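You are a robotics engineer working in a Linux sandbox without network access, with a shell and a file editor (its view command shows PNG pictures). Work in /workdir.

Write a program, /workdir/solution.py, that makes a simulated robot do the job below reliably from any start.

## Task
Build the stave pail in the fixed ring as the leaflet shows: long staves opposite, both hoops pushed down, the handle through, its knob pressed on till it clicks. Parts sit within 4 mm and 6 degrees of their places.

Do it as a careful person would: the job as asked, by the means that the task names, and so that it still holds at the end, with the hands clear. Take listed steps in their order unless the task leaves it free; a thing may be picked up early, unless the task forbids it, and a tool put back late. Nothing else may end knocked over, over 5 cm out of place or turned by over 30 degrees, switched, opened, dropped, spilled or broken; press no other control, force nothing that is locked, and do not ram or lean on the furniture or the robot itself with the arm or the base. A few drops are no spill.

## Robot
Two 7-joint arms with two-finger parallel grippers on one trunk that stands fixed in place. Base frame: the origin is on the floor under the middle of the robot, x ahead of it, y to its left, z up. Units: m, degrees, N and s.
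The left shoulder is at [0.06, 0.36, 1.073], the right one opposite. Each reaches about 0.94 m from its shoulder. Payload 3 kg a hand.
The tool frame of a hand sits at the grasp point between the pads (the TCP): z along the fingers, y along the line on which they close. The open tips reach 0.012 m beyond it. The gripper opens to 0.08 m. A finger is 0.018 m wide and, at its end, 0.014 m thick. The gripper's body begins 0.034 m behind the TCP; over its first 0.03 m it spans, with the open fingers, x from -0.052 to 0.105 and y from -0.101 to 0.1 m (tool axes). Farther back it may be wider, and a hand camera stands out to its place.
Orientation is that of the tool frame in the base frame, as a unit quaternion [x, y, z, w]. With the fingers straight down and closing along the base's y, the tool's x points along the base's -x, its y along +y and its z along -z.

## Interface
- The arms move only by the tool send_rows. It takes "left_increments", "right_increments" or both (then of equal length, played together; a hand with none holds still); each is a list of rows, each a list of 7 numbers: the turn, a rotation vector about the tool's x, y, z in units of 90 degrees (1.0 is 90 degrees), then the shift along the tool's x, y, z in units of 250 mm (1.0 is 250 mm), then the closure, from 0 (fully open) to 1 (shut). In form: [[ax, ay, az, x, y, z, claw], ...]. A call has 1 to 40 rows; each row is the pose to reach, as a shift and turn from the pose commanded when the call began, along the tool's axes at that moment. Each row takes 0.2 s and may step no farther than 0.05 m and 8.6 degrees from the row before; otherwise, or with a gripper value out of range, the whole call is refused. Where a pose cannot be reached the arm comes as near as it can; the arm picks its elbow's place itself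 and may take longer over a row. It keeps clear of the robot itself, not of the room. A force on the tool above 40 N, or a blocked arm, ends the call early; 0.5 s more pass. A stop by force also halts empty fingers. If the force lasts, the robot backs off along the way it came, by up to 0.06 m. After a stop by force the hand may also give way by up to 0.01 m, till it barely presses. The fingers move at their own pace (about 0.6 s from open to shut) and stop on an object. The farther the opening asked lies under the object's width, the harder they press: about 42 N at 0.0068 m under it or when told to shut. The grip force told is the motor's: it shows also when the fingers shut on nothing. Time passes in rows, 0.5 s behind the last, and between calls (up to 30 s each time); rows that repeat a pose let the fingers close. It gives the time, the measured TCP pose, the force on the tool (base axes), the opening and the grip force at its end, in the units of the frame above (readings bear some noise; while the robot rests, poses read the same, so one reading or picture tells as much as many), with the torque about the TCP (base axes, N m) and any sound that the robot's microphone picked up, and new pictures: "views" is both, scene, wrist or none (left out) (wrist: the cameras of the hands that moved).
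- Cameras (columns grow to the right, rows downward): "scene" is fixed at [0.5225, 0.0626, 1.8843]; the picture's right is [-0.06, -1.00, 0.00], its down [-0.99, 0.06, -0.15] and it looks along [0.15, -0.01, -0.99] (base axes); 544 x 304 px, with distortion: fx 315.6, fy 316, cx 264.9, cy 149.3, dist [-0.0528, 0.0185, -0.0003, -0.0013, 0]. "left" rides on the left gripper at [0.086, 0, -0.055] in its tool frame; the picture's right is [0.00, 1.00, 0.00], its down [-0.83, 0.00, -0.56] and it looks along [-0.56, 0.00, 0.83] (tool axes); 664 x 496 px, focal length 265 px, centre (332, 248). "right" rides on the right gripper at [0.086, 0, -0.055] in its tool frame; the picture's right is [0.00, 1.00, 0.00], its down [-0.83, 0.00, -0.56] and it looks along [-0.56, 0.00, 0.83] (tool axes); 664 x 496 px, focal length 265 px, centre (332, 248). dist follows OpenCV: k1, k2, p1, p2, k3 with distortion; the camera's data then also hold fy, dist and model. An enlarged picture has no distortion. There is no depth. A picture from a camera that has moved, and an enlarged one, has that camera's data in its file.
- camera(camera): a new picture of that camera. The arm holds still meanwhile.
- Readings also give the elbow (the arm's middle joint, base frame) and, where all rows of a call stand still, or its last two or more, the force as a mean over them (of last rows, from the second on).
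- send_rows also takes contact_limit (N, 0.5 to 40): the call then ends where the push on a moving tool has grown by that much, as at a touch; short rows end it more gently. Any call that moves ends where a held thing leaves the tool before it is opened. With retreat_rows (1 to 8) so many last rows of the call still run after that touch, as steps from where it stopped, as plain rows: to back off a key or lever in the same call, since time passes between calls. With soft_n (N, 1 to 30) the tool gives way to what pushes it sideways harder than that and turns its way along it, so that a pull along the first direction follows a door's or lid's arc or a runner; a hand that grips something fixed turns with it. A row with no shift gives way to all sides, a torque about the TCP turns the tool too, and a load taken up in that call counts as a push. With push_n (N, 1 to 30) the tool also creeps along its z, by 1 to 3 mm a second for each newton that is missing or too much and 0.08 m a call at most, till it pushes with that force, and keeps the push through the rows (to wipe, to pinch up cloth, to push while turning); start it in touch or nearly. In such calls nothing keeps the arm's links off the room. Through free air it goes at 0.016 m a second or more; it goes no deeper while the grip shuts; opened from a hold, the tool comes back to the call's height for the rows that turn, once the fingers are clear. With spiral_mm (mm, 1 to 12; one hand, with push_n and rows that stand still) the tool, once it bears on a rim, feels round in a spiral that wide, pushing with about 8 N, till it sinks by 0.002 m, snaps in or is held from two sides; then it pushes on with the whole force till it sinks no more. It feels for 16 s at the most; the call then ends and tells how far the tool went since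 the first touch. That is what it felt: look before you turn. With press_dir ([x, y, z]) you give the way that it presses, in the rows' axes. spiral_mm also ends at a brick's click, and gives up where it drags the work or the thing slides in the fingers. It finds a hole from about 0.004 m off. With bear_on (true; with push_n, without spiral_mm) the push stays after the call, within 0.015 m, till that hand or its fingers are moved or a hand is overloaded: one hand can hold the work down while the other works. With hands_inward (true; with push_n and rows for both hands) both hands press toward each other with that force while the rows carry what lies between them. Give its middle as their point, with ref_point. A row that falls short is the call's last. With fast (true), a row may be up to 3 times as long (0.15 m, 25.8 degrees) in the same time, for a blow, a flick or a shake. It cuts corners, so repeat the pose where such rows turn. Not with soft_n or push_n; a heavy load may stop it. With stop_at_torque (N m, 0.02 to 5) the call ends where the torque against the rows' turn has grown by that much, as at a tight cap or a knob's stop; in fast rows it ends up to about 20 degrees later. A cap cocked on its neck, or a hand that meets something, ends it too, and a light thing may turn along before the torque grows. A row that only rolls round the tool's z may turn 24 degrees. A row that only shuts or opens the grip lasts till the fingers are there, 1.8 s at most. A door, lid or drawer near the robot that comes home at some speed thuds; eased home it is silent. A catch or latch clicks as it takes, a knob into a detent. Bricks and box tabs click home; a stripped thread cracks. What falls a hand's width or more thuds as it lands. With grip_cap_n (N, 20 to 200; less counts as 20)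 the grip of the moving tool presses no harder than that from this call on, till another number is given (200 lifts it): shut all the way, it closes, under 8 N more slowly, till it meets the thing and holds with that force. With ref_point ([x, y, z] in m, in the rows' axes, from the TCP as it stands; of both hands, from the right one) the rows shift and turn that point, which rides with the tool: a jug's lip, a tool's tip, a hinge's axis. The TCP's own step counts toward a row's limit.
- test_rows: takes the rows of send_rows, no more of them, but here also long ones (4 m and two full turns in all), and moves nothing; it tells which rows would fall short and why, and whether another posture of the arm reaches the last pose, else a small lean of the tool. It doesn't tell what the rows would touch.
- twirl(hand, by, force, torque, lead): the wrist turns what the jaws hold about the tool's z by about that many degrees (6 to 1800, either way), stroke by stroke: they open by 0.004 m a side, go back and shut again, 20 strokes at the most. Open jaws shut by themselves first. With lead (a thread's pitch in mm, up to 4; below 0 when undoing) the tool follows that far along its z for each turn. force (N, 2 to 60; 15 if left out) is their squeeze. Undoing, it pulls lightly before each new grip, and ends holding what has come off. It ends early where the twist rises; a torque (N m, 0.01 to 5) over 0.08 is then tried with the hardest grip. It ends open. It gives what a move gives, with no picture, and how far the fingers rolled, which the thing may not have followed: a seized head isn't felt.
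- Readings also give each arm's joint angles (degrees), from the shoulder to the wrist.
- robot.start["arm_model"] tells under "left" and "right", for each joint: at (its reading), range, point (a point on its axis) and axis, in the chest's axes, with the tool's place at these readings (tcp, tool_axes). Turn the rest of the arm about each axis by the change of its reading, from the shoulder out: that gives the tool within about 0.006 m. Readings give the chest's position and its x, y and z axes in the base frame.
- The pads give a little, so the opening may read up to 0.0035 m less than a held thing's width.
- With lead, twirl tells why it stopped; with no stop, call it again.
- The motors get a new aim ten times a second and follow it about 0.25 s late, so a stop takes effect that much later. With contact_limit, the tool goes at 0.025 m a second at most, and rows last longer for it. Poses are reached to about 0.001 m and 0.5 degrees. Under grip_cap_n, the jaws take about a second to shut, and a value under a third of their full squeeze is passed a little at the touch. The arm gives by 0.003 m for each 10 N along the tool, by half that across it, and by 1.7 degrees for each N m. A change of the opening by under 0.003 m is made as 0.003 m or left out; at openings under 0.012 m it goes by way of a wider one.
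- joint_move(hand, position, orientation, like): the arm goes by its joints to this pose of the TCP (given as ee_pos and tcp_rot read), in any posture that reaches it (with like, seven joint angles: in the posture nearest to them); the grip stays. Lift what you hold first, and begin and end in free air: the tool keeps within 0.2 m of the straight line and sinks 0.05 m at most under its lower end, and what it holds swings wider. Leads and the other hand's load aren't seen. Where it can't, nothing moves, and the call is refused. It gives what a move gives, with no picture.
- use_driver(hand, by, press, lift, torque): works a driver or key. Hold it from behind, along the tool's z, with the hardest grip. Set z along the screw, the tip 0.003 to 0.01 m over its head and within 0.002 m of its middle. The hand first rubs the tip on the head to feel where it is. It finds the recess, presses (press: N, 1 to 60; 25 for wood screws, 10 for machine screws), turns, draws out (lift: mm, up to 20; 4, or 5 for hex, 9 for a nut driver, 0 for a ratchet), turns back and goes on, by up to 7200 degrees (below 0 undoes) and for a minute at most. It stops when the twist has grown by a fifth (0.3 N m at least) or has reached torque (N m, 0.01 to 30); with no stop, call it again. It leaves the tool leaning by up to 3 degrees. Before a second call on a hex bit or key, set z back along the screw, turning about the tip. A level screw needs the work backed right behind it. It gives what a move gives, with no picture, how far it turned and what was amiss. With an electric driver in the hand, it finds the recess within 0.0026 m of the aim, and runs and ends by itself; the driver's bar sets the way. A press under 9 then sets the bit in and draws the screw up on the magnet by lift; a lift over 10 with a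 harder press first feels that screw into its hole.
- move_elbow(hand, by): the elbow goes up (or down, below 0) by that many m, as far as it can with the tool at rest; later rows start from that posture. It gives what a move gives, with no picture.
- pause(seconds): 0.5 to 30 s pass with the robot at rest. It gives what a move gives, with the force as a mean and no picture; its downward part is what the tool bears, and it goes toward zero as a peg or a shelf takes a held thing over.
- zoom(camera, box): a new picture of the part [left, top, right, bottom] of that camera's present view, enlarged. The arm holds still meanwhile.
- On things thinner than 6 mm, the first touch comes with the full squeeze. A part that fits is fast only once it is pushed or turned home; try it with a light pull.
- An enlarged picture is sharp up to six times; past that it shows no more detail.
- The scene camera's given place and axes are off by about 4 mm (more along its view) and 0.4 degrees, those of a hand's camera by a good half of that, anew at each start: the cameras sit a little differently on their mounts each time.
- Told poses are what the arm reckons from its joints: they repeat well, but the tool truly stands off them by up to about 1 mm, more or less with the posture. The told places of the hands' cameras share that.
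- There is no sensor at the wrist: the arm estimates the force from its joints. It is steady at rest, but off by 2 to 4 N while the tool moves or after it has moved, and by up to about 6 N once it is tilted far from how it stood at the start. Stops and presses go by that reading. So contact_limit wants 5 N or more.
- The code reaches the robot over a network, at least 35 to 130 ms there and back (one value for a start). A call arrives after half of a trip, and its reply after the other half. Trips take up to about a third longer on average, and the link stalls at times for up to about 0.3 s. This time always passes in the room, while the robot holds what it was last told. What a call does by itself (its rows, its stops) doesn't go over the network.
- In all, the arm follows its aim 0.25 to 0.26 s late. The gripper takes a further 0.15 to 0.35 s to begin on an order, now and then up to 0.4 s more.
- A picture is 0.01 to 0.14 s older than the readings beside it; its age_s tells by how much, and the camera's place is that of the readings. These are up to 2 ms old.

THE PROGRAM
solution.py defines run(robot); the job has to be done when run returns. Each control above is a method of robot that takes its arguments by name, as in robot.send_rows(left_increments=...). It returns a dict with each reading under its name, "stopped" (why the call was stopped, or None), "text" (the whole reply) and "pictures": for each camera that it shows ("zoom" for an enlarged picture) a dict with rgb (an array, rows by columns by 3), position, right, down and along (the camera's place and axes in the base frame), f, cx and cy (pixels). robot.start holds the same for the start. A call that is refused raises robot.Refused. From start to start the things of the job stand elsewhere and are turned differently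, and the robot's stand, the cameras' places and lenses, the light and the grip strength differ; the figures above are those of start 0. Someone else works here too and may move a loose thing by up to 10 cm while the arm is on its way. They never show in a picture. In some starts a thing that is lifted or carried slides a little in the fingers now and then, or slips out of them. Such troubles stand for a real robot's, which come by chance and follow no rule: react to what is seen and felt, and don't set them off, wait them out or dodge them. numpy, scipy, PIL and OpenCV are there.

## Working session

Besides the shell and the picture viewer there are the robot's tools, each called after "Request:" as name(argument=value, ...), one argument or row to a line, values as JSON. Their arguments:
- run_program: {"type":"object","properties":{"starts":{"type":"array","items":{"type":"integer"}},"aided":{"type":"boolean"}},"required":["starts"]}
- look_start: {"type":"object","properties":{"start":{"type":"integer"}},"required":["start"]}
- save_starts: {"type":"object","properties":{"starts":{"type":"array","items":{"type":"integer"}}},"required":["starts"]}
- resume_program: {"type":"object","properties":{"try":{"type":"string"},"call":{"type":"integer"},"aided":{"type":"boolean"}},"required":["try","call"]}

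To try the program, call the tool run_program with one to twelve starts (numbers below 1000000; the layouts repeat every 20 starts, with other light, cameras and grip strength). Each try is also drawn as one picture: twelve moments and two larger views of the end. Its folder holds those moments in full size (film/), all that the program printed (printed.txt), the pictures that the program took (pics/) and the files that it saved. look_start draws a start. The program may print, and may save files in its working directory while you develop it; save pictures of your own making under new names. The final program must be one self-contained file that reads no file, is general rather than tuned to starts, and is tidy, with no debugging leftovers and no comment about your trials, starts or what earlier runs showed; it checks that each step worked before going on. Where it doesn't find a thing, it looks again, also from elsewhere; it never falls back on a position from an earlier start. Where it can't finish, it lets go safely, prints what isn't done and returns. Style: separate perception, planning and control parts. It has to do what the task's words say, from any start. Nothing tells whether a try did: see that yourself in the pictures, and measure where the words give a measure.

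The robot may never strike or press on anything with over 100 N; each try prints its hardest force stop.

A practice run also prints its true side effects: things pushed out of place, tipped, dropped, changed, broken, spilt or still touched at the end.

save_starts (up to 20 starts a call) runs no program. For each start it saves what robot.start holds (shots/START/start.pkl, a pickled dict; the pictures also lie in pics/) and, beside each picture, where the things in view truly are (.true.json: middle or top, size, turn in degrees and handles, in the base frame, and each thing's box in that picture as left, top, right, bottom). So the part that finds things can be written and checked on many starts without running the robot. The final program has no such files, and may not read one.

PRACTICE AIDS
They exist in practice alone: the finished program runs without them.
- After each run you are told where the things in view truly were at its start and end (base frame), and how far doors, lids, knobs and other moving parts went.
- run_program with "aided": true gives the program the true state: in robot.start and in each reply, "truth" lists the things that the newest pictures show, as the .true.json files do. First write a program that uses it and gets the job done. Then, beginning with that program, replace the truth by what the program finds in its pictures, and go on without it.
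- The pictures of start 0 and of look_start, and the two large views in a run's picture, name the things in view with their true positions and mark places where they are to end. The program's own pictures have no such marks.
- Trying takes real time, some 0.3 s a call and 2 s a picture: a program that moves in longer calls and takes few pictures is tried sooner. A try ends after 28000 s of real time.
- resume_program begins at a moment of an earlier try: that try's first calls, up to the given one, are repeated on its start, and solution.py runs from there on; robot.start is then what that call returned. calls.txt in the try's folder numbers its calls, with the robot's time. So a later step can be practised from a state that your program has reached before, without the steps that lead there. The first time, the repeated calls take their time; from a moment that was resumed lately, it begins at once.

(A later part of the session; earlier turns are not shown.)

```bash
cd /workdir; cat dev/src/70_workshop.py dev/src/80_run.py
```

```text
# ======================================================================================
# The job: what is known of the table, and moves over it
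# ======================================================================================

ATTEMPTS = 6
PARKING = np.array([0.5, 0.45, 1.05])


class Workshop:
    """The two arms, and what has been seen of the table."""

    def __init__(self, robot):
        self.robot = robot
        self.left, self.right = self.arms = Arm(robot, "left"), Arm(robot, "right")
        self.floor = min(PARKING[2], *(arm.tool[2, 3] for arm in self.arms)) - 0.04
        self.tint = self.pail = self.rack = None
        self.base, self.racked, self.seated, self.fitted = [], [], [], []
        self.keep_out = np.zeros((0, 3))

    @property
    def table_height(self):
        return self.pail[2, 3] + RING_FOOT

    def bodies(self, *left_out):
        rack = [self.rack] if self.rack else []
        return all_but(self.base + rack + self.racked + self.seated + self.fitted, *left_out)

    def place_of(self, stave):
        """The place in the ring that the stave stands nearest to."""
        bearing = azimuth(inward(self.pail, stave.middle))
        return self.pail @ pose(axes=turn(Z, bearing - wrapped(bearing - 90, period=STAVE_SPAN)))

    def other(self, arm):
        return self.left if arm is self.right else self.right

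    def obstacles(self, arm):
        """Points on all that the hand has to keep off."""
        other = self.other(arm)
        return np.concatenate([self.keep_out, outward(other.tool, other.cloud()),
                               *(body.cloud for body in self.bodies())])

    def router(self, arm):
        clouds = [self.obstacles(arm)]
        if self.pail is not None:
            behind = grid(np.arange(0, 0.3, 0.008), span(0.9, 0.008), [0])
            clouds.append(self.pail[:3, 3] + 0.2 * X + behind + 2 * behind[:, :1] * Z)
        return Router(arm.kinematics, Relief(self.floor, np.concatenate(clouds)), arm.cloud())

    def travel(self, arm, goal, opening=None):
        """Takes the hand through free air to the goal."""
        if opening is not None and opening < arm.opening:
            arm.grip(opening)
        arm.opening = arm.opening if opening is None else opening
        self.get_clear(arm)
        arm.follow(self.router(arm).route(arm.tool, arm.twist, goal))
        arm.settle(goal)

    def get_clear(self, arm):
        """Draws a hand that stands among things up and back till it is in free air."""
        router = self.router(arm)
        if router.relief.clears(shifted(arm.tool, 0.003 * Z), router.cloud):
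            return
        ways = [Z] if arm.load else [-arm.tool[:3, 2], unit(Z - arm.tool[:3, 2]), Z]
        for distance, way in itertools.product(np.arange(0.01, 0.2, 0.01), ways):
            goal = shifted(arm.tool, distance * way)
            if router.relief.clears(goal, router.cloud) and arm.kinematics.spare(goal) > 0:
                arm.move(goal)
                return

    def hover_over(self, arm, goal, opening, way=None, least=0.035):
        """The nearest pose in free air from which the goal is reached in a straight line."""
        way = -goal[:3, 2] if way is None else way
        router = self.router(arm)
        for distance in np.arange(least, 0.2, 0.005):
            hover = shifted(goal, distance * way)
            if router.relief.clears(shifted(hover, -0.002 * Z), hand_cloud(opening)):
                return hover
        raise Trouble("there is no room for the hand")

    def park(self, arm):
        goal = pose(PARKING * [1, np.sign(arm.kinematics.shoulder[1]), 1], DOWN)
        if apart(arm.tool, goal)[0] > 0.01:
            self.travel(arm, goal)
            arm.relax()

    def view(self, arm, target, direction, distance, twist=None, around=None, level=None):
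        """Looks at the target from as near to the wished viewpoint as the arm gets."""
        self.get_clear(arm)
        if not arm.load:
            arm.opening = FULL_OPENING
        twist = arm.twist if twist is None else twist
        self.travel(arm, self.router(arm).viewpoint(arm.mount, target, direction, distance, twist, level))
        return arm.look(around)

    def views_of(self, arm, target, distance, leans, around=None):
        """Views from above, one after another for as long as they are wanted.

        Each leans so far toward the arm's shoulder and so far to the side. Those that the arm
        has no way to are left out.
        """
        home = unit((arm.kinematics.shoulder - target) * [1, 1, 0])
        for toward, aside in leans:
            with contextlib.suppress(NoWay):
                yield self.view(arm, target, Z + toward * home + aside * np.cross(Z, home), distance, 0, around)

    def wide_views(self, arm, target):
        return self.views_of(arm, target, 0.42, ((0.1, 0), (0.7, 0), (0.4, 0.4), (0.4, -0.4)))

    # ---------------------------------------------------------------- getting to know the table

    def survey(self):
        self.find_pail()
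        self.floor = self.table_height + RACK_HEIGHT + 0.01
        self.keep_out = outward(self.rack.pose, grid(span(0.135, 0.01), span(0.135, 0.01), [0.21]))
        for arm in self.arms:
            self.calibrate(arm)
        self.find_staves()
        self.floor, self.keep_out = self.table_height + RACK_HEIGHT, np.zeros((0, 3))

    def find_pail(self):
        self.park(self.right)
        middle = np.r_[WORK_AREA.mean(axis=0), TABLE_HEIGHTS.mean()]
        for view in self.wide_views(self.left, middle):
            self.tint = measure_table_tint(view)
            pail = find_pail(view, self.tint)
            if pail is not None:
                self.set_pail(pail)
                rack = find_rack(view, self.tint, pail)
                if rack:
                    self.rack = rack
                    return
        raise Trouble("the ring and the rack were not found")

    def set_pail(self, pail):
        self.pail = pail
        self.base = [Body(RING, pail), Body(BOTTOM, pail)]

    def calibrate(self, arm):
        """Measures the errors of the arm and its camera, by looking at the bottom from all round."""
        self.park(self.other(arm))
        target = outward(self.pail, BOTTOM_THICKNESS * Z)
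        home = unit((arm.kinematics.shoulder - target) * [1, 1, 0])
        way = np.sign(arm.kinematics.twist_range.mean())
        side = way * np.cross(Z, home)
        views = [self.view(arm, target, Z + lean, distance, way * twist, self.base[0].cloud)
                 for lean, distance, twist in (
                     (home, 0.4, 0), (0.3 * home - 0.4 * side, 0.25, -85), (0.1 * home, 0.19, 0),
                     (0.8 * home, 0.2, 0), (0.3 * home + 0.4 * side, 0.25, 85), (0.2 * home, 0.33, 170))]
        pail, correction = calibrate(views, self.pail)
        if arm is self.left:
            self.set_pail(upright_pail(pail))
        arm.calibrate(self.pail[:3, 3] - pail[:3, 3], correction)

    def find_staves(self):
        arm, views = self.right, []
        target = self.rack.middle + 0.11 * Z
        frame_points = np.concatenate([self.keep_out, self.rack.cloud])
        for lean, twist in ((0 * X, 150), (0.3 * Y, 60), (0 * X, -20), (-0.5 * X, 0), (-0.4 * Y, 70)):
            views.append(self.view(arm, target, Z + lean, 0.28, twist, frame_points))
            rack = find_rack(views[-1], self.tint, self.pail) if len(views) >= 3 else None
            if rack:
                try:
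                    self.rack, self.racked = rack, find_racked_staves(views, rack)
                    return
                except Trouble as trouble:
                    print(f"{trouble}; looking again")
        raise Trouble("the staves were not found")

    def locate(self, arm, shape):
        """Finds a loose part on the table, and makes sure of it from nearby. Returns the last view too."""
        variants = resting_poses(shape, self.table_height)
        target = self.pail[:3, 3] + 0.2 * unit(arm.kinematics.shoulder * Y) - 0.1 * X
        for wide in self.wide_views(arm, target):
            for rough in footprints(wide, self.tint, variants, 3, self.bodies()):
                around = padded(rough.cloud, 0.03 + 0.15 * shape.radius)
                views = list(self.views_of(arm, rough.middle, 0.16 + shape.radius, ((0.7, 0), (0.1, 0)), around))
                body = views and refind_resting(views, variants, rough.middle, 0.01, self.bodies())
                if body:
                    return body, views[-1]
        raise Trouble("it is nowhere to be seen")

    # ---------------------------------------------------------------- holding things

    def fetch(self, arm, shape, grips_on, goals, opening, widths):
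        """Picks a loose part off the table, again and again if it has been moved or slips away."""
        for _ in range(ATTEMPTS):
            body, view = self.locate(arm, shape)
            grip = plan_transfer(arm.kinematics, body, grips_on(body), goals, opening,
                                 self.obstacles(arm), clutter(view, self.tint))
            try:
                self.travel(arm, self.hover_over(arm, body.pose @ grip, opening, Z, 0.05), opening)
                body = refind_resting([arm.look(body.cloud)], [body], body.middle, 0.006, self.bodies())
                if not body:
                    raise Trouble("it is no longer where it lay")
                self.close_in(arm, body.pose @ grip, Z)
                self.take(arm, body, widths)
                self.check_load(arm)
                return
            except Trouble as trouble:
                print(f"Picking up a part: {trouble}")
                self.put_back(arm, opening)
        raise Trouble("it could not be picked up")

    def choose_goal(self, arm, goals, opening):
        """The row of poses, among the goals for the load, that the arm manages best."""
        goal = plan_goal(arm.kinematics, arm.tool, inverse(arm.load.pose), goals, opening, self.obstacles(arm))
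        if goal.pose is None:
            raise Trouble("as it is held, its place is out of reach")
        return goal.pose

    @staticmethod
    def close_in(arm, goal, way):
        """Brings the open fingers round a thing, coming from that way."""
        if arm.feel(chained(arm.tool, [shifted(goal, 0.025 * way), goal], 0.005), 9):
            raise Trouble("the fingers met something")

    def take(self, arm, body, widths):
        """Shuts the fingers on the body and lifts it."""
        arm.grip(0.0)
        if not widths[0] < arm.width < widths[1]:
            raise Trouble("the fingers did not close on it")
        arm.load, arm.source = Body(body.shape, inverse(arm.tool) @ body.pose), arm.tool
        arm.move(shifted(arm.tool, 0.06 * Z), 0.012)
        if arm.width < widths[0]:
            arm.load = None
            raise Slipped("it slipped out of the fingers")

    def check_load(self, arm, watchers=()):
        """Sees how the load lies in the hand by now, if it shows; also through other hands' cameras."""
        views = [hand.look(padded(arm.held().cloud, 0.005)) for hand in (arm, *watchers)]
        arm.load = refind_held(views, arm.tool, arm.load, self.bodies()) or arm.load

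    def put_back(self, arm, opening):
        """Sets a load down where it was taken, and opens the fingers."""
        if arm.load:
            self.travel(arm, shifted(arm.source, 0.06 * Z))
            arm.feel(line(arm.tool, shifted(arm.source, 0.001 * Z), 0.005))
        arm.grip(opening)
        arm.load = None

    def leave(self):
        """Sets down what the hands still hold, and takes them clear of the work."""
        for arm in self.arms[::-1]:
            try:
                if arm.load:
                    self.put_back(arm, min(arm.width + 0.018, FULL_OPENING))
                self.park(arm)
            except (Trouble, self.robot.Refused) as trouble:
                print(f"The {arm.name} hand could not be taken clear: {trouble}")


# ======================================================================================
# The job from start to end
# ======================================================================================

def steps_of(shop):
    """The steps in the leaflet's order, each with its name."""
    staves, handle = StaveWork(shop), HandleWork(shop)
    return [("finding the parts", shop.survey),
            ("standing the staves in the ring", staves.run),
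            ("fitting the broad hoop", HoopWork(shop, BROAD_HOOP).run),
            ("fitting the narrow hoop", HoopWork(shop, NARROW_HOOP).run),
            ("setting the staves straight", lambda: staves.inspect(shop.right, 0.0025)),
            ("putting the handle through", handle.put_through),
            ("pressing the knob on", handle.fit_knob),
            ("checking the staves", lambda: staves.inspect(shop.left, 0.0025)),
            ("checking the handle", handle.check)]


def run(robot):
    shop = Workshop(robot)
    steps = steps_of(shop)
    try:
        while steps:
            steps[0][1]()
            steps.pop(0)
    except (Trouble, robot.Refused) as trouble:
        print(f"Stopping: {trouble}. Not done: {', '.join(name for name, _ in steps)}.")
    else:
        print("The pail is built.")
    shop.leave()
```

```bash
cd /workdir; cat dev/src/71_stavework.py; cat dev/dbg.py dev/m1.py dev/m4.py dev/b.sh dev/r.sh
```

```text
# ======================================================================================
# The job: the staves
# ======================================================================================

class StaveWork:
    """Brings the staves from the rack into the ring."""

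    # The leaflet's order: the long ones, the far four, the near four.
    LONG_PLACES = (-90, 90)
    SHORT_PLACES = (-54, -18, 18, 54, 234, 126, 198, 162)

    def __init__(self, shop):
        self.shop = shop
        self.handover = None

    @staticmethod
    def distance(arm, body):
        return np.linalg.norm(body.middle - arm.kinematics.shoulder)

    def racked(self, shape):
        return [stave for stave in self.shop.racked if stave.shape is shape]

    def run(self):
        self.handover = min(self.racked(SHORT_STAVE), key=lambda stave: self.distance(self.shop.left, stave)).pose
        for places, choose in ((self.LONG_PLACES, self.choose_long), (self.SHORT_PLACES, self.choose_short)):
            for degrees in places:
                arm = self.seat(self.shop.pail @ pose(axes=turn(Z, degrees)), choose)
                self.inspect(arm, 0.0035)

    def choose_long(self, place, seated):
        shop = self.shop
        stave = min(self.racked(LONG_STAVE), key=lambda body: body.middle[1])
        racked = Surroundings(all_but(shop.racked, stave), stave.pose)
        plans = {arm: plan_long_seating(arm.kinematics, stave.pose, place, racked, seated) for arm in shop.arms}
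        arm = min(plans, key=lambda arm: plans[arm].cost)
        return arm, stave, plans[arm]

    def choose_short(self, place, seated):
        """The right arm takes staves as they stand; the left reaches only the handover place."""
        shop = self.shop
        stave = min(self.racked(SHORT_STAVE), key=lambda body: self.distance(shop.right, body))
        plan = plan_short_seating(shop.right.kinematics, stave.pose, place, seated)
        if plan.cost < 3:
            return shop.right, stave, plan
        other_plan = plan_short_seating(shop.left.kinematics, self.handover, place, seated)
        if other_plan.cost > plan.cost:
            return shop.right, stave, plan
        return shop.left, self.hand_over(), other_plan

    def hand_over(self):
        """The stave at the handover place, after bringing one there if need be."""
        shop = self.shop
        for stave in self.racked(SHORT_STAVE):
            if np.linalg.norm(stave.middle - outward(self.handover, SHORT_STAVE.middle)) < 0.02:
                return stave
        stave = max(self.racked(SHORT_STAVE), key=lambda body: self.distance(shop.right, body))
        self.fetch(shop.right, stave, face_grip(1, depth=0.016))
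        return self.put_in_rack(shop.right, self.handover)

    def seat(self, place, choose):
        """Stands a stave at its place, taking it afresh if that fails. Returns the arm that did it."""
        shop = self.shop
        self.clear_groove(place)
        seated = Surroundings(shop.seated, place)
        for _ in range(ATTEMPTS):
            arm, stave, plan = choose(place, seated)
            self.fetch(arm, stave, plan.grip)
            try:
                self.lower(arm, lambda: plan_descent(shop.router(arm), arm.load, place, plan, seated))
            except Slipped:
                raise
            except Trouble as trouble:
                print(f"Seating a stave: {trouble}")
                self.put_in_rack(arm, stave.pose)
                continue
            self.let_go(arm, place, seated)
            stave.pose = place
            shop.seated.append(stave)
            return arm
        raise Trouble("a stave could not be seated")

    def clear_groove(self, place):
        """Drags the loose bottom back with the fingertips if it has shifted over the place."""
        shop = self.shop
        for _ in range(3):
            shift = shop.base[1].pose[:3, 3] - shop.pail[:3, 3]
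            if dot(shift, place[:3, 0]) < 0.0013:
                return
            obstacles = np.concatenate([body.cloud for body in shop.bodies(shop.base[1])])
            plans = {arm: plan_bottom_touch(arm.kinematics, place, obstacles) for arm in shop.arms}
            arm = min(plans, key=lambda arm: plans[arm].cost)
            if plans[arm].pose is None:
                return
            print("The bottom has shifted; dragging it back")
            start = shifted(plans[arm].pose, 0.005 * Z)
            shop.park(shop.other(arm))
            shop.travel(arm, shop.hover_over(arm, start, 0.0), 0.0)
            shop.close_in(arm, start, -start[:3, 2])
            arm.feel(line(arm.tool, shifted(start, -0.008 * Z), 0.0015))
            pressed = shifted(arm.tool, -0.0015 * Z)
            dragged = shifted(pressed, -shift - 0.001 * unit(shift))
            arm.follow(chained(arm.tool, [pressed, dragged], 0.0005) + line(dragged, shifted(dragged, 0.006 * Z), 0.002))
            self.inspect(arm, 0.0035)

    # ---------------------------------------------------------------- out of the rack

    def fetch(self, arm, stave, grip):
        """Takes a stave out of the rack, again and again if it slips back."""
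        self.shop.park(self.shop.other(arm))
        for _ in range(ATTEMPTS):
            try:
                self.pick(arm, stave, grip)
                return
            except Trouble as trouble:
                print(f"Taking a stave: {trouble}")
                self.shop.put_back(arm, self.opening_for(stave.shape))
                self.shop.racked = [*all_but(self.shop.racked, stave), stave]
                self.look_for(arm, stave)
        raise Trouble("a stave could not be taken from the rack")

    @staticmethod
    def opening_for(shape):
        return EDGE_OPENING if shape is LONG_STAVE else FACE_OPENING

    def look_for(self, arm, stave):
        """Finds the stave again, anywhere along its row of the rack."""
        shop, views = self.shop, []
        around = np.concatenate([stave.cloud + reach * stave.pose[:3, 1] for reach in (-0.11, 0.11)])
        for view in shop.views_of(arm, stave.middle, 0.27, ((0.1, 0), (0.3, 0.4), (0.3, -0.4)), around):
            views.append(view)
            for reach in (0.015, 0.11):
                seen = refind_racked(views, stave.shape, stave.pose, shop.bodies(stave), reach)
                if seen and all(other.distance(seen.middle[None])[0] > 0.01 for other in all_but(shop.racked, stave)):
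                    stave.pose = slid_to(stave, seen)
                    return
        raise Trouble("the stave is no longer in the rack")

    def pick(self, arm, stave, grip):
        shop, opening = self.shop, self.opening_for(stave.shape)
        shop.travel(arm, shop.hover_over(arm, stave.pose @ grip, opening), opening)
        seen = refind_racked([arm.look(stave.cloud)], stave.shape, stave.pose, shop.bodies(stave), 0.012)
        if not seen:
            raise Trouble("it is not where it stood")
        stave.pose = slid_to(stave, seen)
        upright = stave.pose @ grip
        shop.close_in(arm, pose((seen.pose @ grip)[:3, 3], upright[:3, :3]), -upright[:3, 2])
        if abs(stance(seen, stave.pose)[0]) > 1.5:
            arm.move(upright, 0.004)
        shop.racked.remove(stave)
        shop.take(arm, stave, (0.038, 0.05) if stave.shape is LONG_STAVE else (0.007, 0.0125))

    def put_in_rack(self, arm, place):
        stave = Body(arm.load.shape, place)
        self.lower(arm, lambda: [leaning(place, 0, 0, (0.0005, 0, rise)) for rise in (0.06, 0.04, 0.002)])
        arm.grip(self.opening_for(stave.shape))
        arm.load = None
        self.shop.racked.append(stave)
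        self.shop.get_clear(arm)
        return stave

    # ---------------------------------------------------------------- into a groove

    def lower(self, arm, plan_way):
        """Brings the held stave down a way of poses, and feels its tongue into the groove.

        The way is planned anew after every look, as the stave may have slid in the fingers.
        If that fails, the hand goes back up as it came.
        """
        def legs(out=0.0):
            self.shop.check_load(arm, watchers)
            way = plan_way()
            low = max(k for k, stave in enumerate(way) if stave[2, 3] > way[-1][2, 3] + 0.028)
            tools = [arm.holding(shifted(stave, out * way[-1][:3, 0])) for stave in way]
            return tools[:low + 1], tools[low:]

        self.shop.travel(arm, arm.holding(plan_way()[0]))
        watchers = self.watch(arm)
        upper, _ = legs()
        arm.follow(chained(arm.tool, upper, 0.015))
        try:
            for out in (0, 0.0015, -0.0015, 0.003, -0.003):
                _, last = legs(out)
                arm.settle(last[0])
                arm.feel(chained(arm.tool, last[1:], 0.004))
                if arm.tool[2, 3] < last[-1][2, 3] + 0.0025:
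                    return
                print(f"The stave stands {1000 * (arm.tool[2, 3] - last[-1][2, 3]):.0f} mm high; trying again")
                arm.move(last[0], 0.008)
            raise Trouble("its tongue does not find the groove")
        except Trouble:
            arm.follow(chained(arm.tool, upper[::-1], 0.015))
            raise

    def watch(self, arm):
        """A hand sees its long stave only end on, so the other hand looks on. Returns the hands that do."""
        watcher, stave = self.shop.other(arm), arm.held()
        if stave.shape is LONG_STAVE:
            home = unit((watcher.kinematics.shoulder - stave.middle) * [1, 1, 0])
            with contextlib.suppress(NoWay):
                self.shop.view(watcher, stave.middle - 0.02 * Z, home + 0.6 * Z, 0.28, 0)
                return [watcher]
        return []

    def let_go(self, arm, place, seated):
        stave = arm.held()
        if stave.shape is LONG_STAVE:
            self.let_go_guarded(arm, place)
        elif stance(stave, place)[0] > -1.5:
            arm.grip(LET_GO_OPENING)
        else:
            _, upright = plan_nudge(arm.kinematics, stave, place, arm.tool[:3, :3], seated)
            arm.grip(LET_GO_OPENING)
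            arm.follow(line(arm.tool, upright, 0.003, 2) + [upright], NUDGE_OPENING)
        arm.load = None
        arm.move(backed(arm.tool, 0.025), 0.008)

    def let_go_guarded(self, arm, place):
        """A long stave barely stands by itself; the other hand's fingertips keep it from tipping inward."""
        shop, guard = self.shop, self.shop.other(arm)
        obstacles = [outward(arm.tool, hand_cloud(LOOSE_EDGE_OPENING)), *(body.cloud for body in shop.bodies())]
        plan = plan_guard(guard.kinematics, arm.held(), place, np.concatenate(obstacles))
        with contextlib.nullcontext() if plan.pose is None else self.propped(guard, *plan.pose):
            for opening in (arm.width - 0.003, arm.width + 0.0005, LOOSE_EDGE_OPENING):
                arm.grip(opening)
        arm.grip(EDGE_OPENING)

    @contextlib.contextmanager
    def propped(self, guard, aloof, touch):
        """Holds the fingertips just inside a long stave; then tips it outward and lets it come to rest slowly."""
        out = unit(touch[:3, 3] - aloof[:3, 3])
        hover = self.shop.hover_over(guard, aloof, 0.0)
        self.shop.travel(guard, hover, 0.0)
        guard.move(aloof, 0.01)
        guard.settle(aloof)
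        guard.move(shifted(touch, -0.002 * out), 0.003)
        yield
        guard.move(shifted(touch, GUARD_PUSH * out), 0.001)
        guard.move(shifted(touch, -0.006 * out), 0.0004)
        guard.follow(chained(guard.tool, [aloof, hover], 0.008))

    # ---------------------------------------------------------------- standing straight

    def inspect(self, arm, limit):
        """Sets upright the seated staves whose lean takes their middle farther than the limit from its place."""
        shop = self.shop
        for _ in range(ATTEMPTS):
            self.measure(arm, limit)
            errors = {stave: abs(math.radians(stance(stave, shop.place_of(stave))[0])) * stave.shape.middle[2]
                      for stave in shop.seated}
            stave = max(errors, key=errors.get)
            if errors[stave] < limit:
                return
            print("A stave leans; setting it upright")
            tipped = stave.shape is LONG_STAVE and stance(stave, shop.place_of(stave))[0] < 0
            arm = self.prop(stave) if tipped and not shop.fitted else self.straighten(stave)
        raise Trouble("a stave does not stay upright")

    def measure(self, arm, limit):
        """Sees how the seated staves stand; from several sides, if one seems farther off than the limit."""
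        shop, views, seen = self.shop, [], [None]
        shop.park(shop.other(arm))
        places = [shop.place_of(stave) for stave in shop.seated]
        around = np.concatenate([body.cloud for body in shop.base + shop.seated])
        for view in shop.views_of(arm, outward(shop.pail, 0.09 * Z), 0.27, ((0.3, 0), (0.5, 0.5), (0.5, -0.5)), around):
            views.append(view)
            seen = [refind_seated(views, stave, place, shop.bodies(stave)) for stave, place in zip(shop.seated, places)]
            if all(body and np.linalg.norm(inward(place, body.middle) - body.shape.middle) < limit
                   for body, place in zip(seen, places)):
                break
        if not all(body and stance(body, place)[2][2] < 0.009 for body, place in zip(seen, places)):
            raise Trouble("a stave does not stand in the groove")
        for stave, body, place in zip(shop.seated, seen, places):
            lean, sway, shift = stance(body, place)
            stave.pose = leaning(place, lean, sway, np.clip(shift, -GROOVE_PLAY, GROOVE_PLAY))
        shop.base[1].pose = refind_bottom(views, shop.pail, shop.seated + shop.fitted)

    def prop(self, stave):
        """Raises a long stave that has tipped inward. Returns the arm that did it."""
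        shop, place = self.shop, self.shop.place_of(stave)
        obstacles = np.concatenate([body.cloud for body in shop.bodies(stave)])
        plans = {arm: plan_guard(arm.kinematics, stave, place, obstacles) for arm in shop.arms}
        arm = min(plans, key=lambda arm: plans[arm].cost)
        if plans[arm].pose is None:
            return self.straighten(stave)
        shop.park(shop.other(arm))
        with self.propped(arm, *plans[arm].pose):
            stave.pose = place
        return arm

    def straighten(self, stave):
        """Sets a stave upright with the fingers astride its top. Returns the arm that did it."""
        shop, place = self.shop, self.shop.place_of(stave)
        seated = Surroundings(all_but(shop.seated + shop.fitted, stave), place)
        plans = [(*plan_nudge(arm.kinematics, stave, place, (place @ face_grip(side, slant))[:3, :3], seated), arm)
                 for arm, side, slant in itertools.product(shop.arms, (-1, 1), (-15, 15))]
        _, upright, arm = min(plans, key=lambda plan: plan[0])
        height = 2 * stave.shape.middle[2] - 0.007
        way = outward(stave.pose, [mid_wall(height), 0, height]) - outward(upright, FINGERTIP * Z)
        astride = shifted(upright, dot(way, place[:3, 0]) * place[:3, 0])
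        shop.park(shop.other(arm))
        shop.travel(arm, shop.hover_over(arm, astride, NUDGE_OPENING), NUDGE_OPENING)
        shop.close_in(arm, astride, -astride[:3, 2])
        arm.follow(line(arm.tool, upright, 0.003) + [upright])
        arm.move(backed(arm.tool, 0.025), 0.008)
        return arm




import pickle,sys,time as _time
np.set_printoptions(precision=1,suppress=True,linewidth=200)
LOG=[]; CALLS=[0]; QUIET=open('dbg.txt','w'); G=globals()
def say(*a): _print('[%d]'%CALLS[0],*a,file=QUIET,flush=True)
_print=print
def print(*a): _print(*a); say('PRINT',*a)
class Spy:
    def __init__(s,r): s._r=r; s.start=r.start; s.Refused=r.Refused; s.truth=r.start.get('truth'); s.pic=None; s.last=None
    def __getattr__(s,n):
        f=getattr(s._r,n)
        def g(**kw):
            CALLS[0]+=1; r=f(**kw)
            if r.get('pictures'): s.truth=r.get('truth'); s.pic=list(r['pictures'].values())[0]
            if 'time' in r: s.last=r
            for l in r['text'].split('\n'):
                if 'heard' in l or 'out of reach' in l: say('   ',l[:150])
            if r.get('stopped'): say('    STOP',r['stopped'][:70],r['left_wrist_force'],r['right_wrist_force'])
            if 'left_increments' in kw and 'right_increments' in kw: say('   both',*(np.array(r[k])*f for k,f in(('left_ee_pos',1e3),('right_ee_pos',1e3),('left_wrist_force',1),('right_wrist_force',1))))
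            return r
        return g
def nm(shape): return next((k for k,v in G.items() if v is shape),None)
def near(truth,body):
    key={'SHO':'short','LON':'long','BRO':'broad','NAR':'narrow','HAN':'pail handle','KNO':'knob'}[nm(body.shape)[:3]]
    truth=[t for t in truth or [] if key in t['name']]
    if not truth: return ''
    t=min(truth,key=lambda t:np.linalg.norm(np.array(t['centre'])-body.middle))
    return 'vs truth %s tilt %s/%.1f'%((body.middle-t['centre']+OFF)*1e3,t['tilt'],angle(body.pose[:3,2],Z))
OFF=np.zeros(3)
def pack(x):
    if isinstance(x,list): return [pack(y) for y in x]
    if isinstance(x,Body): return (nm(x.shape),x.pose)
    return nm(x) if isinstance(x,Shape) else x
def spy(robot):
    R=Spy(robot); look=Arm.look
    def look2(s,around=None):
        v=look(s,around); pic=dict(R.pic); pic['rgb']=cv2.imencode('.jpg',np.ascontiguousarray(pic['rgb'],np.uint8),[1,97])[1]
        v.rec=dict(pic=pic,cam=v.pose,tool=s.tool,width=s.width,truth=R.truth,call=CALLS[0],arm=s.name); return v
    Arm.look=look2
    def wrap(name,show):
        f=G[name]
        def g(views,*a):
            a0=[pack(x) for x in a]; r=f(views,*a); t=[x for v in views for x in v.rec.get('truth') or []]
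            for v in views: v.rec['cam']=v.pose
            LOG.append(dict(fn=name,views=[v.rec for v in views],args=a0,out=r and r.pose))
            out='NONE' if r is None else show(r,views,t,*a)
            if out: say(name[7:],out)
            return r
        G[name]=g
    def st(r,views,t,shape,place,others,*a):
        l,s,f=stance(r,place); return 'lean %.1f sway %.1f foot %s sup %.2f %s'%(l,s,f*1e3,support(views,r,others),near(t,r))
    def se(r,views,t,stave,place,others):
        l,s,f=stance(r,place); sup=support(views,r,others)
        if abs(l)>1.5 or abs(s)>1.5 or np.abs(f).max()>.002 or sup<.6: return '%.0f '%azimuth(place[:3,0])+st(r,views,t,0,place,others)
    def hd(r,views,t,tool,load,others):
        b=Body(r.shape,tool@r.pose); d=r.pose@inverse(load.pose)
        return '%s shift %s turn %s sup %.2f %s'%(nm(r.shape)[:3],d[:3,3]*1e3,np.degrees(Rotation.from_matrix(d[:3,:3]).as_rotvec()),support(views,b,others),near(t,b))
    def ot(r,views,t,*a): return '%s %s sup %.2f %s'%(nm(r.shape),r.middle*1e3,support(views,r,a[-1]),near(t,r))
    wrap('refind_racked',st); wrap('refind_seated',se); wrap('refind_held',hd); wrap('refind_resting',ot); wrap('refind_hoop',ot)
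    frs=G['find_racked_staves']
    def frs2(views,rack):
        e=dict(fn='frs',views=[v.rec for v in views],args=[rack.pose],out=None); LOG.append(e); r=frs(views,rack); e['out']=pack(r)
        say('rack',rack.middle*1e3,' '.join('%.0f,%.0f:%.2f'%(*b.middle[:2]*1e3,support(views,b,[rack,*all_but(r,b)])) for b in r)); return r
    G['find_racked_staves']=frs2
    fp=G['footprints']
    def fp2(view,tint,variants,count=3,known=()):
        r=fp(view,tint,variants,count,known); LOG.append(dict(fn='fp',views=[view.rec],args=[tint,nm(variants[0].shape),pack(list(known))],out=pack(r)))
        say('footprints',nm(variants[0].shape),[tuple(int(x) for x in b.middle*1e3) for b in r]); return r
    G['footprints']=fp2
    reg=G['register']
    def reg2(v,l,o): r=reg(v,l,o); say('reg',v.rec['arm'][0],r*1e3,*['%.2f'%support([v],b,o) for b in l]); return r
    G['register']=reg2
    return R
def dump(): pickle.dump(LOG,open('log.pkl','wb'))
def save(shop,tag):
    S=dict(call=CALLS[0],arms=[(a.bias,a.correction,a.mount,a.kinematics.__dict__,pack(a.load),a.source,a.opening,a.focal,a.centre,a.picture_size) for a in shop.arms],
      tint=shop.tint,pail=shop.pail,rack=shop.rack.pose,floor=shop.floor,last={k:v for k,v in shop.robot.last.items() if k!='pictures'},**{k:pack(getattr(shop,k)) for k in ('racked','seated','fitted')})
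    pickle.dump(S,open('state_%s.pkl'%tag,'wb')); say('STATE',tag)
def restore(R,path):
    S=pickle.load(open(path,'rb')); B=lambda x: x and Body(G[x[0]],x[1]); shop=Workshop.__new__(Workshop); shop.robot=R; arms=[]; CALLS[0]=S['call']; R.last=S['last']
    for name,t in zip(('left','right'),S['arms']):
        a=Arm.__new__(Arm); a.robot,a.name=R,name; a.kinematics=Kinematics.__new__(Kinematics)
        a.bias,a.correction,a.mount,a.kinematics.__dict__,l,a.source,a.opening,a.focal,a.centre,a.picture_size=t; a.load=B(l); a.read(S['last']); arms.append(a)
    shop.left,shop.right=shop.arms=tuple(arms); shop.tint,shop.floor,shop.rack=S['tint'],S['floor'],Body(RACK,S['rack']); shop.set_pail(S['pail']); shop.keep_out=np.zeros((0,3))
    for k in ('racked','seated','fitted'): setattr(shop,k,[B(x) for x in S[k]])
    OFF[:]=np.array([.81,.1,.755])-shop.pail[:3,3]
    return shop
def report(R,tag,C=np.array([.81,.1])):
    out=[]
    for t in R.truth or []:
        c=np.array(t['centre']); d=c[:2]-C
        if np.linalg.norm(d)<.13 and t['name']!='pail bottom':
            if 'stave' in t['name']: out.append('%s%.0f r%.0f z%.0f t%d'%(t['name'][0],np.degrees(np.arctan2(d[1],d[0])),np.linalg.norm(d)*1e3,t['foot_top_z'][0]*1e3-755,t['tilt']))
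            else: out.append('%s %s t%d'%(t['name'],t['centre'],t['tilt']))
    say(tag,' | '.join(out))
def job(robot,first=0,path=None,last=9,leave=True):
    R=spy(robot); t=_time.time(); shop=restore(R,path) if path else Workshop(R)
    seat,insp=StaveWork.seat,StaveWork.inspect
    def seat2(s,place,choose): say('=== seat',round(azimuth(place[:3,0]))); return seat(s,place,choose)
    def insp2(s,arm,lim): insp(s,arm,lim); report(R,'   ->')
    StaveWork.seat,StaveWork.inspect=seat2,insp2
    steps=steps_of(shop)
    try:
        for k in range(first,min(last+1,len(steps))):
            say('######## step',k,steps[k][0])
            if k==6 and first==6: steps[k][1].__self__.__dict__.update(restore_handle(shop))
            steps[k][1]()
            if k==0: OFF[:]=np.array([.81,.1,.755])-shop.pail[:3,3]; say('survey',shop.pail[:3,3]*1e3,shop.right.bias*1e3)
            report(R,'   =>'); save(shop,str(k))
    except (Trouble,robot.Refused) as e:
        import traceback; print('GAVE UP',k,e); say(traceback.format_exc()); save(shop,'fail')
    finally: dump(); _print('real',round(_time.time()-t))
    if leave: shop.leave()
def restore_handle(shop):
    u=sorted((b for b in shop.seated if b.shape is LONG_STAVE),key=lambda b:-b.middle[1]); a,b=(outward(x.pose,[outer_radius(HOLE_HEIGHT),0,HOLE_HEIGHT]) for x in u)
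    return dict(uprights=u,crowns=np.concatenate([x.cloud[x.shape.cloud[:,2]>SHORT_HEIGHT] for x in u]),entry=a,exit=b,axis=unit(a-b))
def rejoin(robot,path):
    R=spy(robot); shop=restore(R,path)
    for a in shop.arms: a.read(robot.start)
    return R,shop
def shot(v,name): cv2.imwrite(name,cv2.imdecode(v.rec['pic']['rgb'],1)[...,::-1])
def run(robot): job(robot)
def drop(shop,arm,goal,rng):
    shop.get_clear(arm); route=shop.router(arm).route(arm.tool,arm.twist,goal)[:36]
    k=0 if rng.random()<.2 else rng.integers(0,len(route)); part=(route+[route[-1]]*4)[:k+4]
    while apart(arm.tool,part[-1])[1]>150: arm.follow(part[:3]); part=part[3:]; k-=3
    rows=arm.rows(part); op=arm.width+.012
    for r in rows[max(k-1,0):]: r[6]=1-op/FULL_OPENING
    arm.read(shop.robot.send_rows(**{arm.name+'_increments':rows})); arm.load=None; arm.opening=op; arm.grip(op)
def run(robot):
    R=spy(robot); shop=Workshop(R); shop.survey(); W=StaveWork(shop); rng=np.random.default_rng(int(abs(robot.start['left_ee_pos'][0])*1e6+robot.start['pictures']['left']['rgb'].sum())%99991)
    W.handover=min(W.racked(SHORT_STAVE), key=lambda s: W.distance(shop.left, s)).pose; OFF[:]=np.array([.81,.1,.755])-shop.pail[:3,3]
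    data=[]; missing=[]; save(shop,'0')
    for d in W.LONG_PLACES+W.SHORT_PLACES:
        place=shop.pail@pose(axes=turn(Z,d)); choose=W.choose_long if d in W.LONG_PLACES else W.choose_short
        try:
            if rng.random()>(.55 if d in W.LONG_PLACES else .4): W.seat(place,choose); continue
            seated=Surroundings(shop.seated,place); arm,stave,plan=choose(place,seated); W.fetch(arm,stave,plan.grip)
            drop(shop,arm,arm.holding(plan_descent(shop.router(arm),arm.load,place,plan,seated)[0]),rng); missing.append(stave)
        except Trouble as t:
            _print('trouble',t); break
        shop.keep_out=outward(shop.pail,grid(span(.2,.01),np.arange(-.45,.15,.01),[.2])); shop.park(shop.left)
        views=list(shop.views_of(shop.right,shop.rack.middle+.03*Z,.33,((.3,-.5),(.1,0),(.6,0),(.3,.5))))
        views+=shop.views_of(shop.right,outward(shop.pail,[0,0,.03]),.33,((.3,-.5),(.1,0),(.4,.5)))
        shop.park(shop.right); shop.keep_out=np.zeros((0,3)); truth=R.camera(camera='scene')['truth']; save(shop,'d%d'%len(data))
        data.append(dict(views=[v.rec for v in views],truth=truth,missing=pack(missing),off=OFF.copy(),tag='d%d'%len(data))); pickle.dump(data,open('drops.pkl','wb'))
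        if len(data)>=4: break
#!/bin/bash
cd /workdir; cat dev/src/[0-8]*.py dev/dbg.py "$@" > solution.py; python3 -c "import solution" && python3 -m pyflakes solution.py 2>/dev/null | head
#!/bin/bash
# r.sh run state first [last]
cd /workdir; p=/workdir/runs/$1/state_$2.pkl
echo "def run(robot): job(robot,$3,'$p',${4:-9})" > dev/m2.py; dev/b.sh dev/m2.py
python3 -c "import pickle;print('call',pickle.load(open('$p','rb'))['call'])"
```

View /workdir/start0/pics/000_right.png

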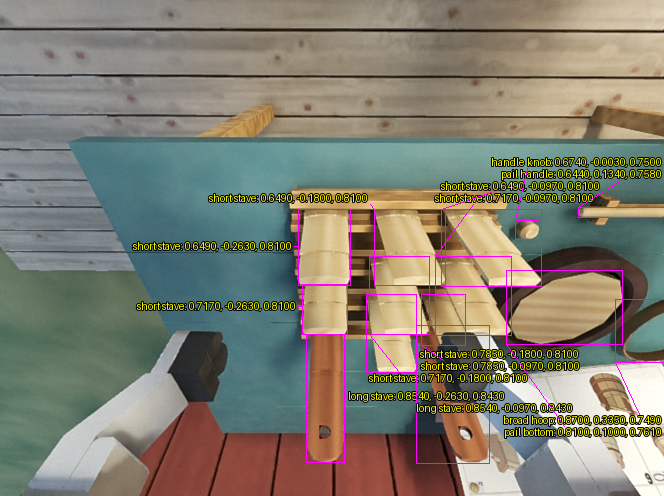

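```bash
cd /workdir; cat dev/t10.py dev/t11.py dev/off.py dev/ed.py dev/lib.py; cat dev/ds.py dev/t13.py; ls runs | tail -30
```

```text
exec(open('/workdir/dev/off.py').read())
def carry(shop,arm,stave,grip,goalf,name):
    for a in shop.arms: a.tool=pose(PARKING*[1,np.sign(a.kinematics.shoulder[1]),1],DOWN); a.load=None
    shop.racked.remove(stave); arm.tool=shifted(stave.pose@grip,.06*Z); arm.load=Body(stave.shape,inverse(grip)); arm.opening=0; arm.width=.01 if stave.shape is SHORT_STAVE else .043
    r=shop.router(arm); up=0
    while not r.relief.clears(shifted(arm.tool,.003*Z),r.cloud): arm.tool=shifted(arm.tool,.01*Z); up+=10
    route=[arm.tool]+r.route(arm.tool,arm.kinematics.wrist_angles(arm.tool)[0],arm.holding(goalf()))
    feet=np.array([outward(t@arm.load.pose,FOOT) for t in route])*1e3-[0,0,748]
    print(name,arm.name[0],'up',up,len(route),' '.join('%.0f,%.0f,%.0f'%tuple(f) for f in feet[np.linspace(0,len(feet)-1,6).astype(int)]),'max',round(feet[:,2].max()))
    arm.load=None
def sim(order,pick_long):
    shop=offshop('061_start48','0'); W=StaveWork(shop); W.handover=min(W.racked(SHORT_STAVE), key=lambda s: W.distance(shop.left, s)).pose
    def fetch(arm,stave,grip): W._g=(stave,grip)
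    def put(arm,place):
        carry(shop,arm,*W._g,lambda:shifted(place,.06*Z),'  hand'); s=Body(SHORT_STAVE,place); shop.racked.append(s); return s
    W.fetch,W.put_in_rack=fetch,put
    for d in order:
        place=shop.pail@pose(axes=turn(Z,d)); seated=Surroundings(shop.seated,place)
        if abs(d)==90:
            stave=pick_long(W.racked(LONG_STAVE),key=lambda b:b.middle[1]); racked=Surroundings(all_but(shop.racked,stave),stave.pose)
            plans={arm:plan_long_seating(arm.kinematics,stave.pose,place,racked,seated) for arm in shop.arms}; arm=min(plans,key=lambda a:plans[a].cost); plan=plans[arm]
            print('   cost',plan.cost,'slant',angle(plan.grip[:3,2],-Z))
        else: arm,stave,plan=W.choose_short(place,seated)
        carry(shop,arm,stave,plan.grip,lambda:plan_descent(shop.router(arm),arm.load,place,plan,seated)[0],d); stave.pose=place; shop.seated.append(stave)
if __name__=='__main__':
    sim(StaveWork.LONG_PLACES+StaveWork.SHORT_PLACES,min); sim((90,-90),max)
exec(open('/workdir/dev/off.py').read())
np.set_printoptions(precision=1,suppress=True)
shop=offshop('061_start48','0'); W=StaveWork(shop); P=lambda d: shop.pail@pose(axes=turn(Z,d))
S=sorted(W.racked(SHORT_STAVE),key=lambda b:(round(b.middle[0],2),-b.middle[1])); print([tuple(int(x) for x in b.middle[:2]*1e3) for b in S])
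seated=[Body(LONG_STAVE,P(d)) for d in(90,-90)]
for d in W.SHORT_PLACES:
    sur=Surroundings(seated,P(d))
    for arm in shop.arms:
        pl=[plan_short_seating(arm.kinematics,b.pose,P(d),sur) for b in S]
        print(d,arm.name[0],np.array([min(p.cost,999) for p in pl]),'lean/side/slant',round(pl[0].lean),round(pl[0].grip[0,1]),round(math.degrees(math.asin(pl[0].grip[1,2]))))
    seated.append(Body(SHORT_STAVE,P(d)))
for arm,y,d in((shop.right,-.263,-90),(shop.left,-.097,90)):
    st=min(W.racked(LONG_STAVE),key=lambda b:abs(b.middle[1]-y)); k=arm.kinematics; tops=Surroundings(all_but(shop.racked,st),st.pose).tops
    for back,up in((0,0),(.004,.002)):
      for s in range(38,60,4):
        g=shifted(backed(edge_grip(-1,s),back),up*Z); T=np.array([shifted(e,r*Z)@g for e in(st.pose,P(d)) for r in(0,.06)])
        print(arm.name,back,s,'spare',k.spare(T)*1e3,'gap',round(k.gaps(T[:1],EDGE_OPENING,tops).min()*1e3),'bend',k.wrist_angles(T)[1])
exec(open('/workdir/dev/lib.py').read())
import os
os.makedirs('/tmp/off',exist_ok=True); os.chdir('/tmp/off'); exec(open('/workdir/dev/dbg.py').read()); os.chdir('/workdir'); print=_print
np.set_printoptions(precision=3)
class NoRobot:
    Refused=KeyError
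def offshop(run,tag): return restore(NoRobot(),f'/workdir/runs/{run}/state_{tag}.pkl')
def logof(run): return pickle.load(open(f'/workdir/runs/{run}/log.pkl','rb'))
def B(x): return Body(G[x[0]],x[1])
def sub(p,*pairs):
    p='/workdir/dev/src/'+p; s=open(p).read()
    for a,b in pairs:
        if isinstance(a,tuple): i=s.index(a[0]); a=s[i:s.index(a[1],i)] if a[1] else s[i:]
        assert a in s,(p,a); s=s.replace(a,b)
    open(p,'w').write(s)
import glob,pickle,sys,time,json
exec(''.join(open(f).read() for f in sorted(glob.glob('/workdir/dev/src/[0-9]*.py'))))
from PIL import Image
np.set_printoptions(precision=2,suppress=True,linewidth=200)
def data(n): return pickle.load(open(sorted(glob.glob(f'/workdir/runs/*_start{n}/data.pkl'))[-1],'rb'))
def mkview(d,corr=np.eye(4)):
    if d['pic']['rgb'].ndim<3: d['pic']['rgb']=cv2.imdecode(d['pic']['rgb'],1)
    corr=d['cam'] if 'cam' in d else camera_pose(d['pic'])@corr
    v=View(d['pic'],corr,Body(finger_shape(d['width']),d['tool']) if 'tool' in d else None); v.rgb=d['pic']['rgb']; return v
def draw(v,bodies,others=(),k=1):
    im=cv2.cvtColor(v.lab,cv2.COLOR_Lab2RGB); im=cv2.resize((im*255).astype(np.uint8),None,fx=k,fy=k,interpolation=cv2.INTER_CUBIC)
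    for b in bodies:
        i=v.edges_of(b,[o for o in [*bodies,*others] if o is not b])
        if len(i):
            for p in (v.normals_of(b,i)[0]+.5)*k-.5: cv2.circle(im,(int(p[0]*16),int(p[1]*16)),10,(255,0,255),-1,cv2.LINE_AA,4)
    return im
def sheet(ims,cols=2,w=None):
    if w: ims=[cv2.resize(i,(w,int(i.shape[0]*w/i.shape[1])),interpolation=cv2.INTER_AREA) for i in ims]
    H=max(i.shape[0] for i in ims); W=max(i.shape[1] for i in ims); out=np.zeros((H*((len(ims)+cols-1)//cols),W*cols,3),np.uint8)
    for k,i in enumerate(ims): out[k//cols*H:k//cols*H+i.shape[0],k%cols*W:k%cols*W+i.shape[1]]=i
    Image.fromarray(out).save('/workdir/pics/m.png')
PAIL=pose([.81,.1,.755])
def rackb(x,y): return Body(LONG_STAVE if x>.8 else SHORT_STAVE,pose([x+(0.0706 if x>.8 else 0.0728),y,0.748],turn(Z,180)))
def calibrated(D):
    out={}
    for arm in('left','right'):
        P,C=calibrate([mkview(d) for d in D['views'] if d['tag']=='cal' and d['arm']==arm],PAIL); out[arm]=(PAIL[:3,3]-P[:3,3],C)
    def mk(d):
        b,C=out[d['arm']]; v=mkview(d,C); v.pose[:3,3]+=b; return v
    return mk
exec(open('/workdir/dev/off.py').read())
def sets(pat='063_*'):
    for f in sorted(glob.glob(f'/workdir/runs/{pat}/drops.pkl')):
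        run=f.split('/')[-2]
        for d in pickle.load(open(f,'rb')): yield run,d
def load(run,d):
    shop=offshop(run,d['tag']); return shop,[mkview(v) for v in d['views']]
def truths(d):
    T={}
    for v in [d]+d['views']:
        for t in v['truth'] or []:
            if 'stave' in t['name']: T[tuple(t['centre'])]=t
    out=[]
    for t in T.values():
        if all(np.linalg.norm(np.array(t['centre'])-u['centre'])>.005 for u in out): out.append(t)
    return out
exec(open('/workdir/dev/ds.py').read())
from multiprocessing import Pool
cv2.setNumThreads(1)
S=list(sets())
def one(k):
    run,d=S[k]; shop,V=load(run,d); T=truths(d); out=[]; t0=time.time()
    def err(b):
        ts=[t for t in T if ('long' in t['name'])==(b.shape is LONG_STAVE)]
        if not ts: return 999
        return min(np.linalg.norm(np.array(t['centre'])-b.middle-d['off']) for t in ts)*1e3
    shop.racked=[b for b in shop.racked if err(b)<12]; shop.seated=[b for b in shop.seated if err(b)<15]
    region=shop.pail[:3,3]+np.array([(-.26,-.6,-.012),(.24,.3,.11)]); found=[]
    for shape,n in ((LONG_STAVE,2),(SHORT_STAVE,8)):
        known=shop.racked+shop.seated
        for _ in range(n-sum(b.shape is shape for b in known)):
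            C=stray_candidates(V,shape,shop.tint,known+found,region,3); others=shop.bodies()+found
            R=[refit_stray(V,c,others) for c in C]; R=[(s,woodiness(V,b,shop.tint,others),b,err(c)) for (b,s),c in zip(R,C)]
            s,w,b,_=max(R,key=lambda r:r[0]+.2*r[1]); found.append(b)
            out.append('L S'[(shape is SHORT_STAVE)*2]+'['+' '.join('%.2f/%.1f:%.0f>%.0f'%(s,w,e,err(b)) for s,w,b,e in R)+']')
    pickle.dump(pack(found),open(f'/tmp/off/f{k}.pkl','wb'))
    return '%d %s%s %s'%(k,run[-2:],d['tag'],' '.join(out))
if __name__=='__main__':
    t=time.time()
    for l in Pool(int(os.cpu_count())).map(one,[int(a) for a in sys.argv[1:]] or range(len(S)),1): print(l)
    print(time.time()-t,os.cpu_count())
051_start32
051_start36
052_start22
053_start22
054_start22
055_start32
056_start32
057_start32
058_start32
059_start32
060_start22
061_start41
061_start44
061_start46
061_start48
061_start53
061_start54
061_start55
061_start57
061_start58
061_start59
062_start57
063_start60
063_start61
063_start62
063_start63
063_start64
063_start65
063_start66
063_start67
```

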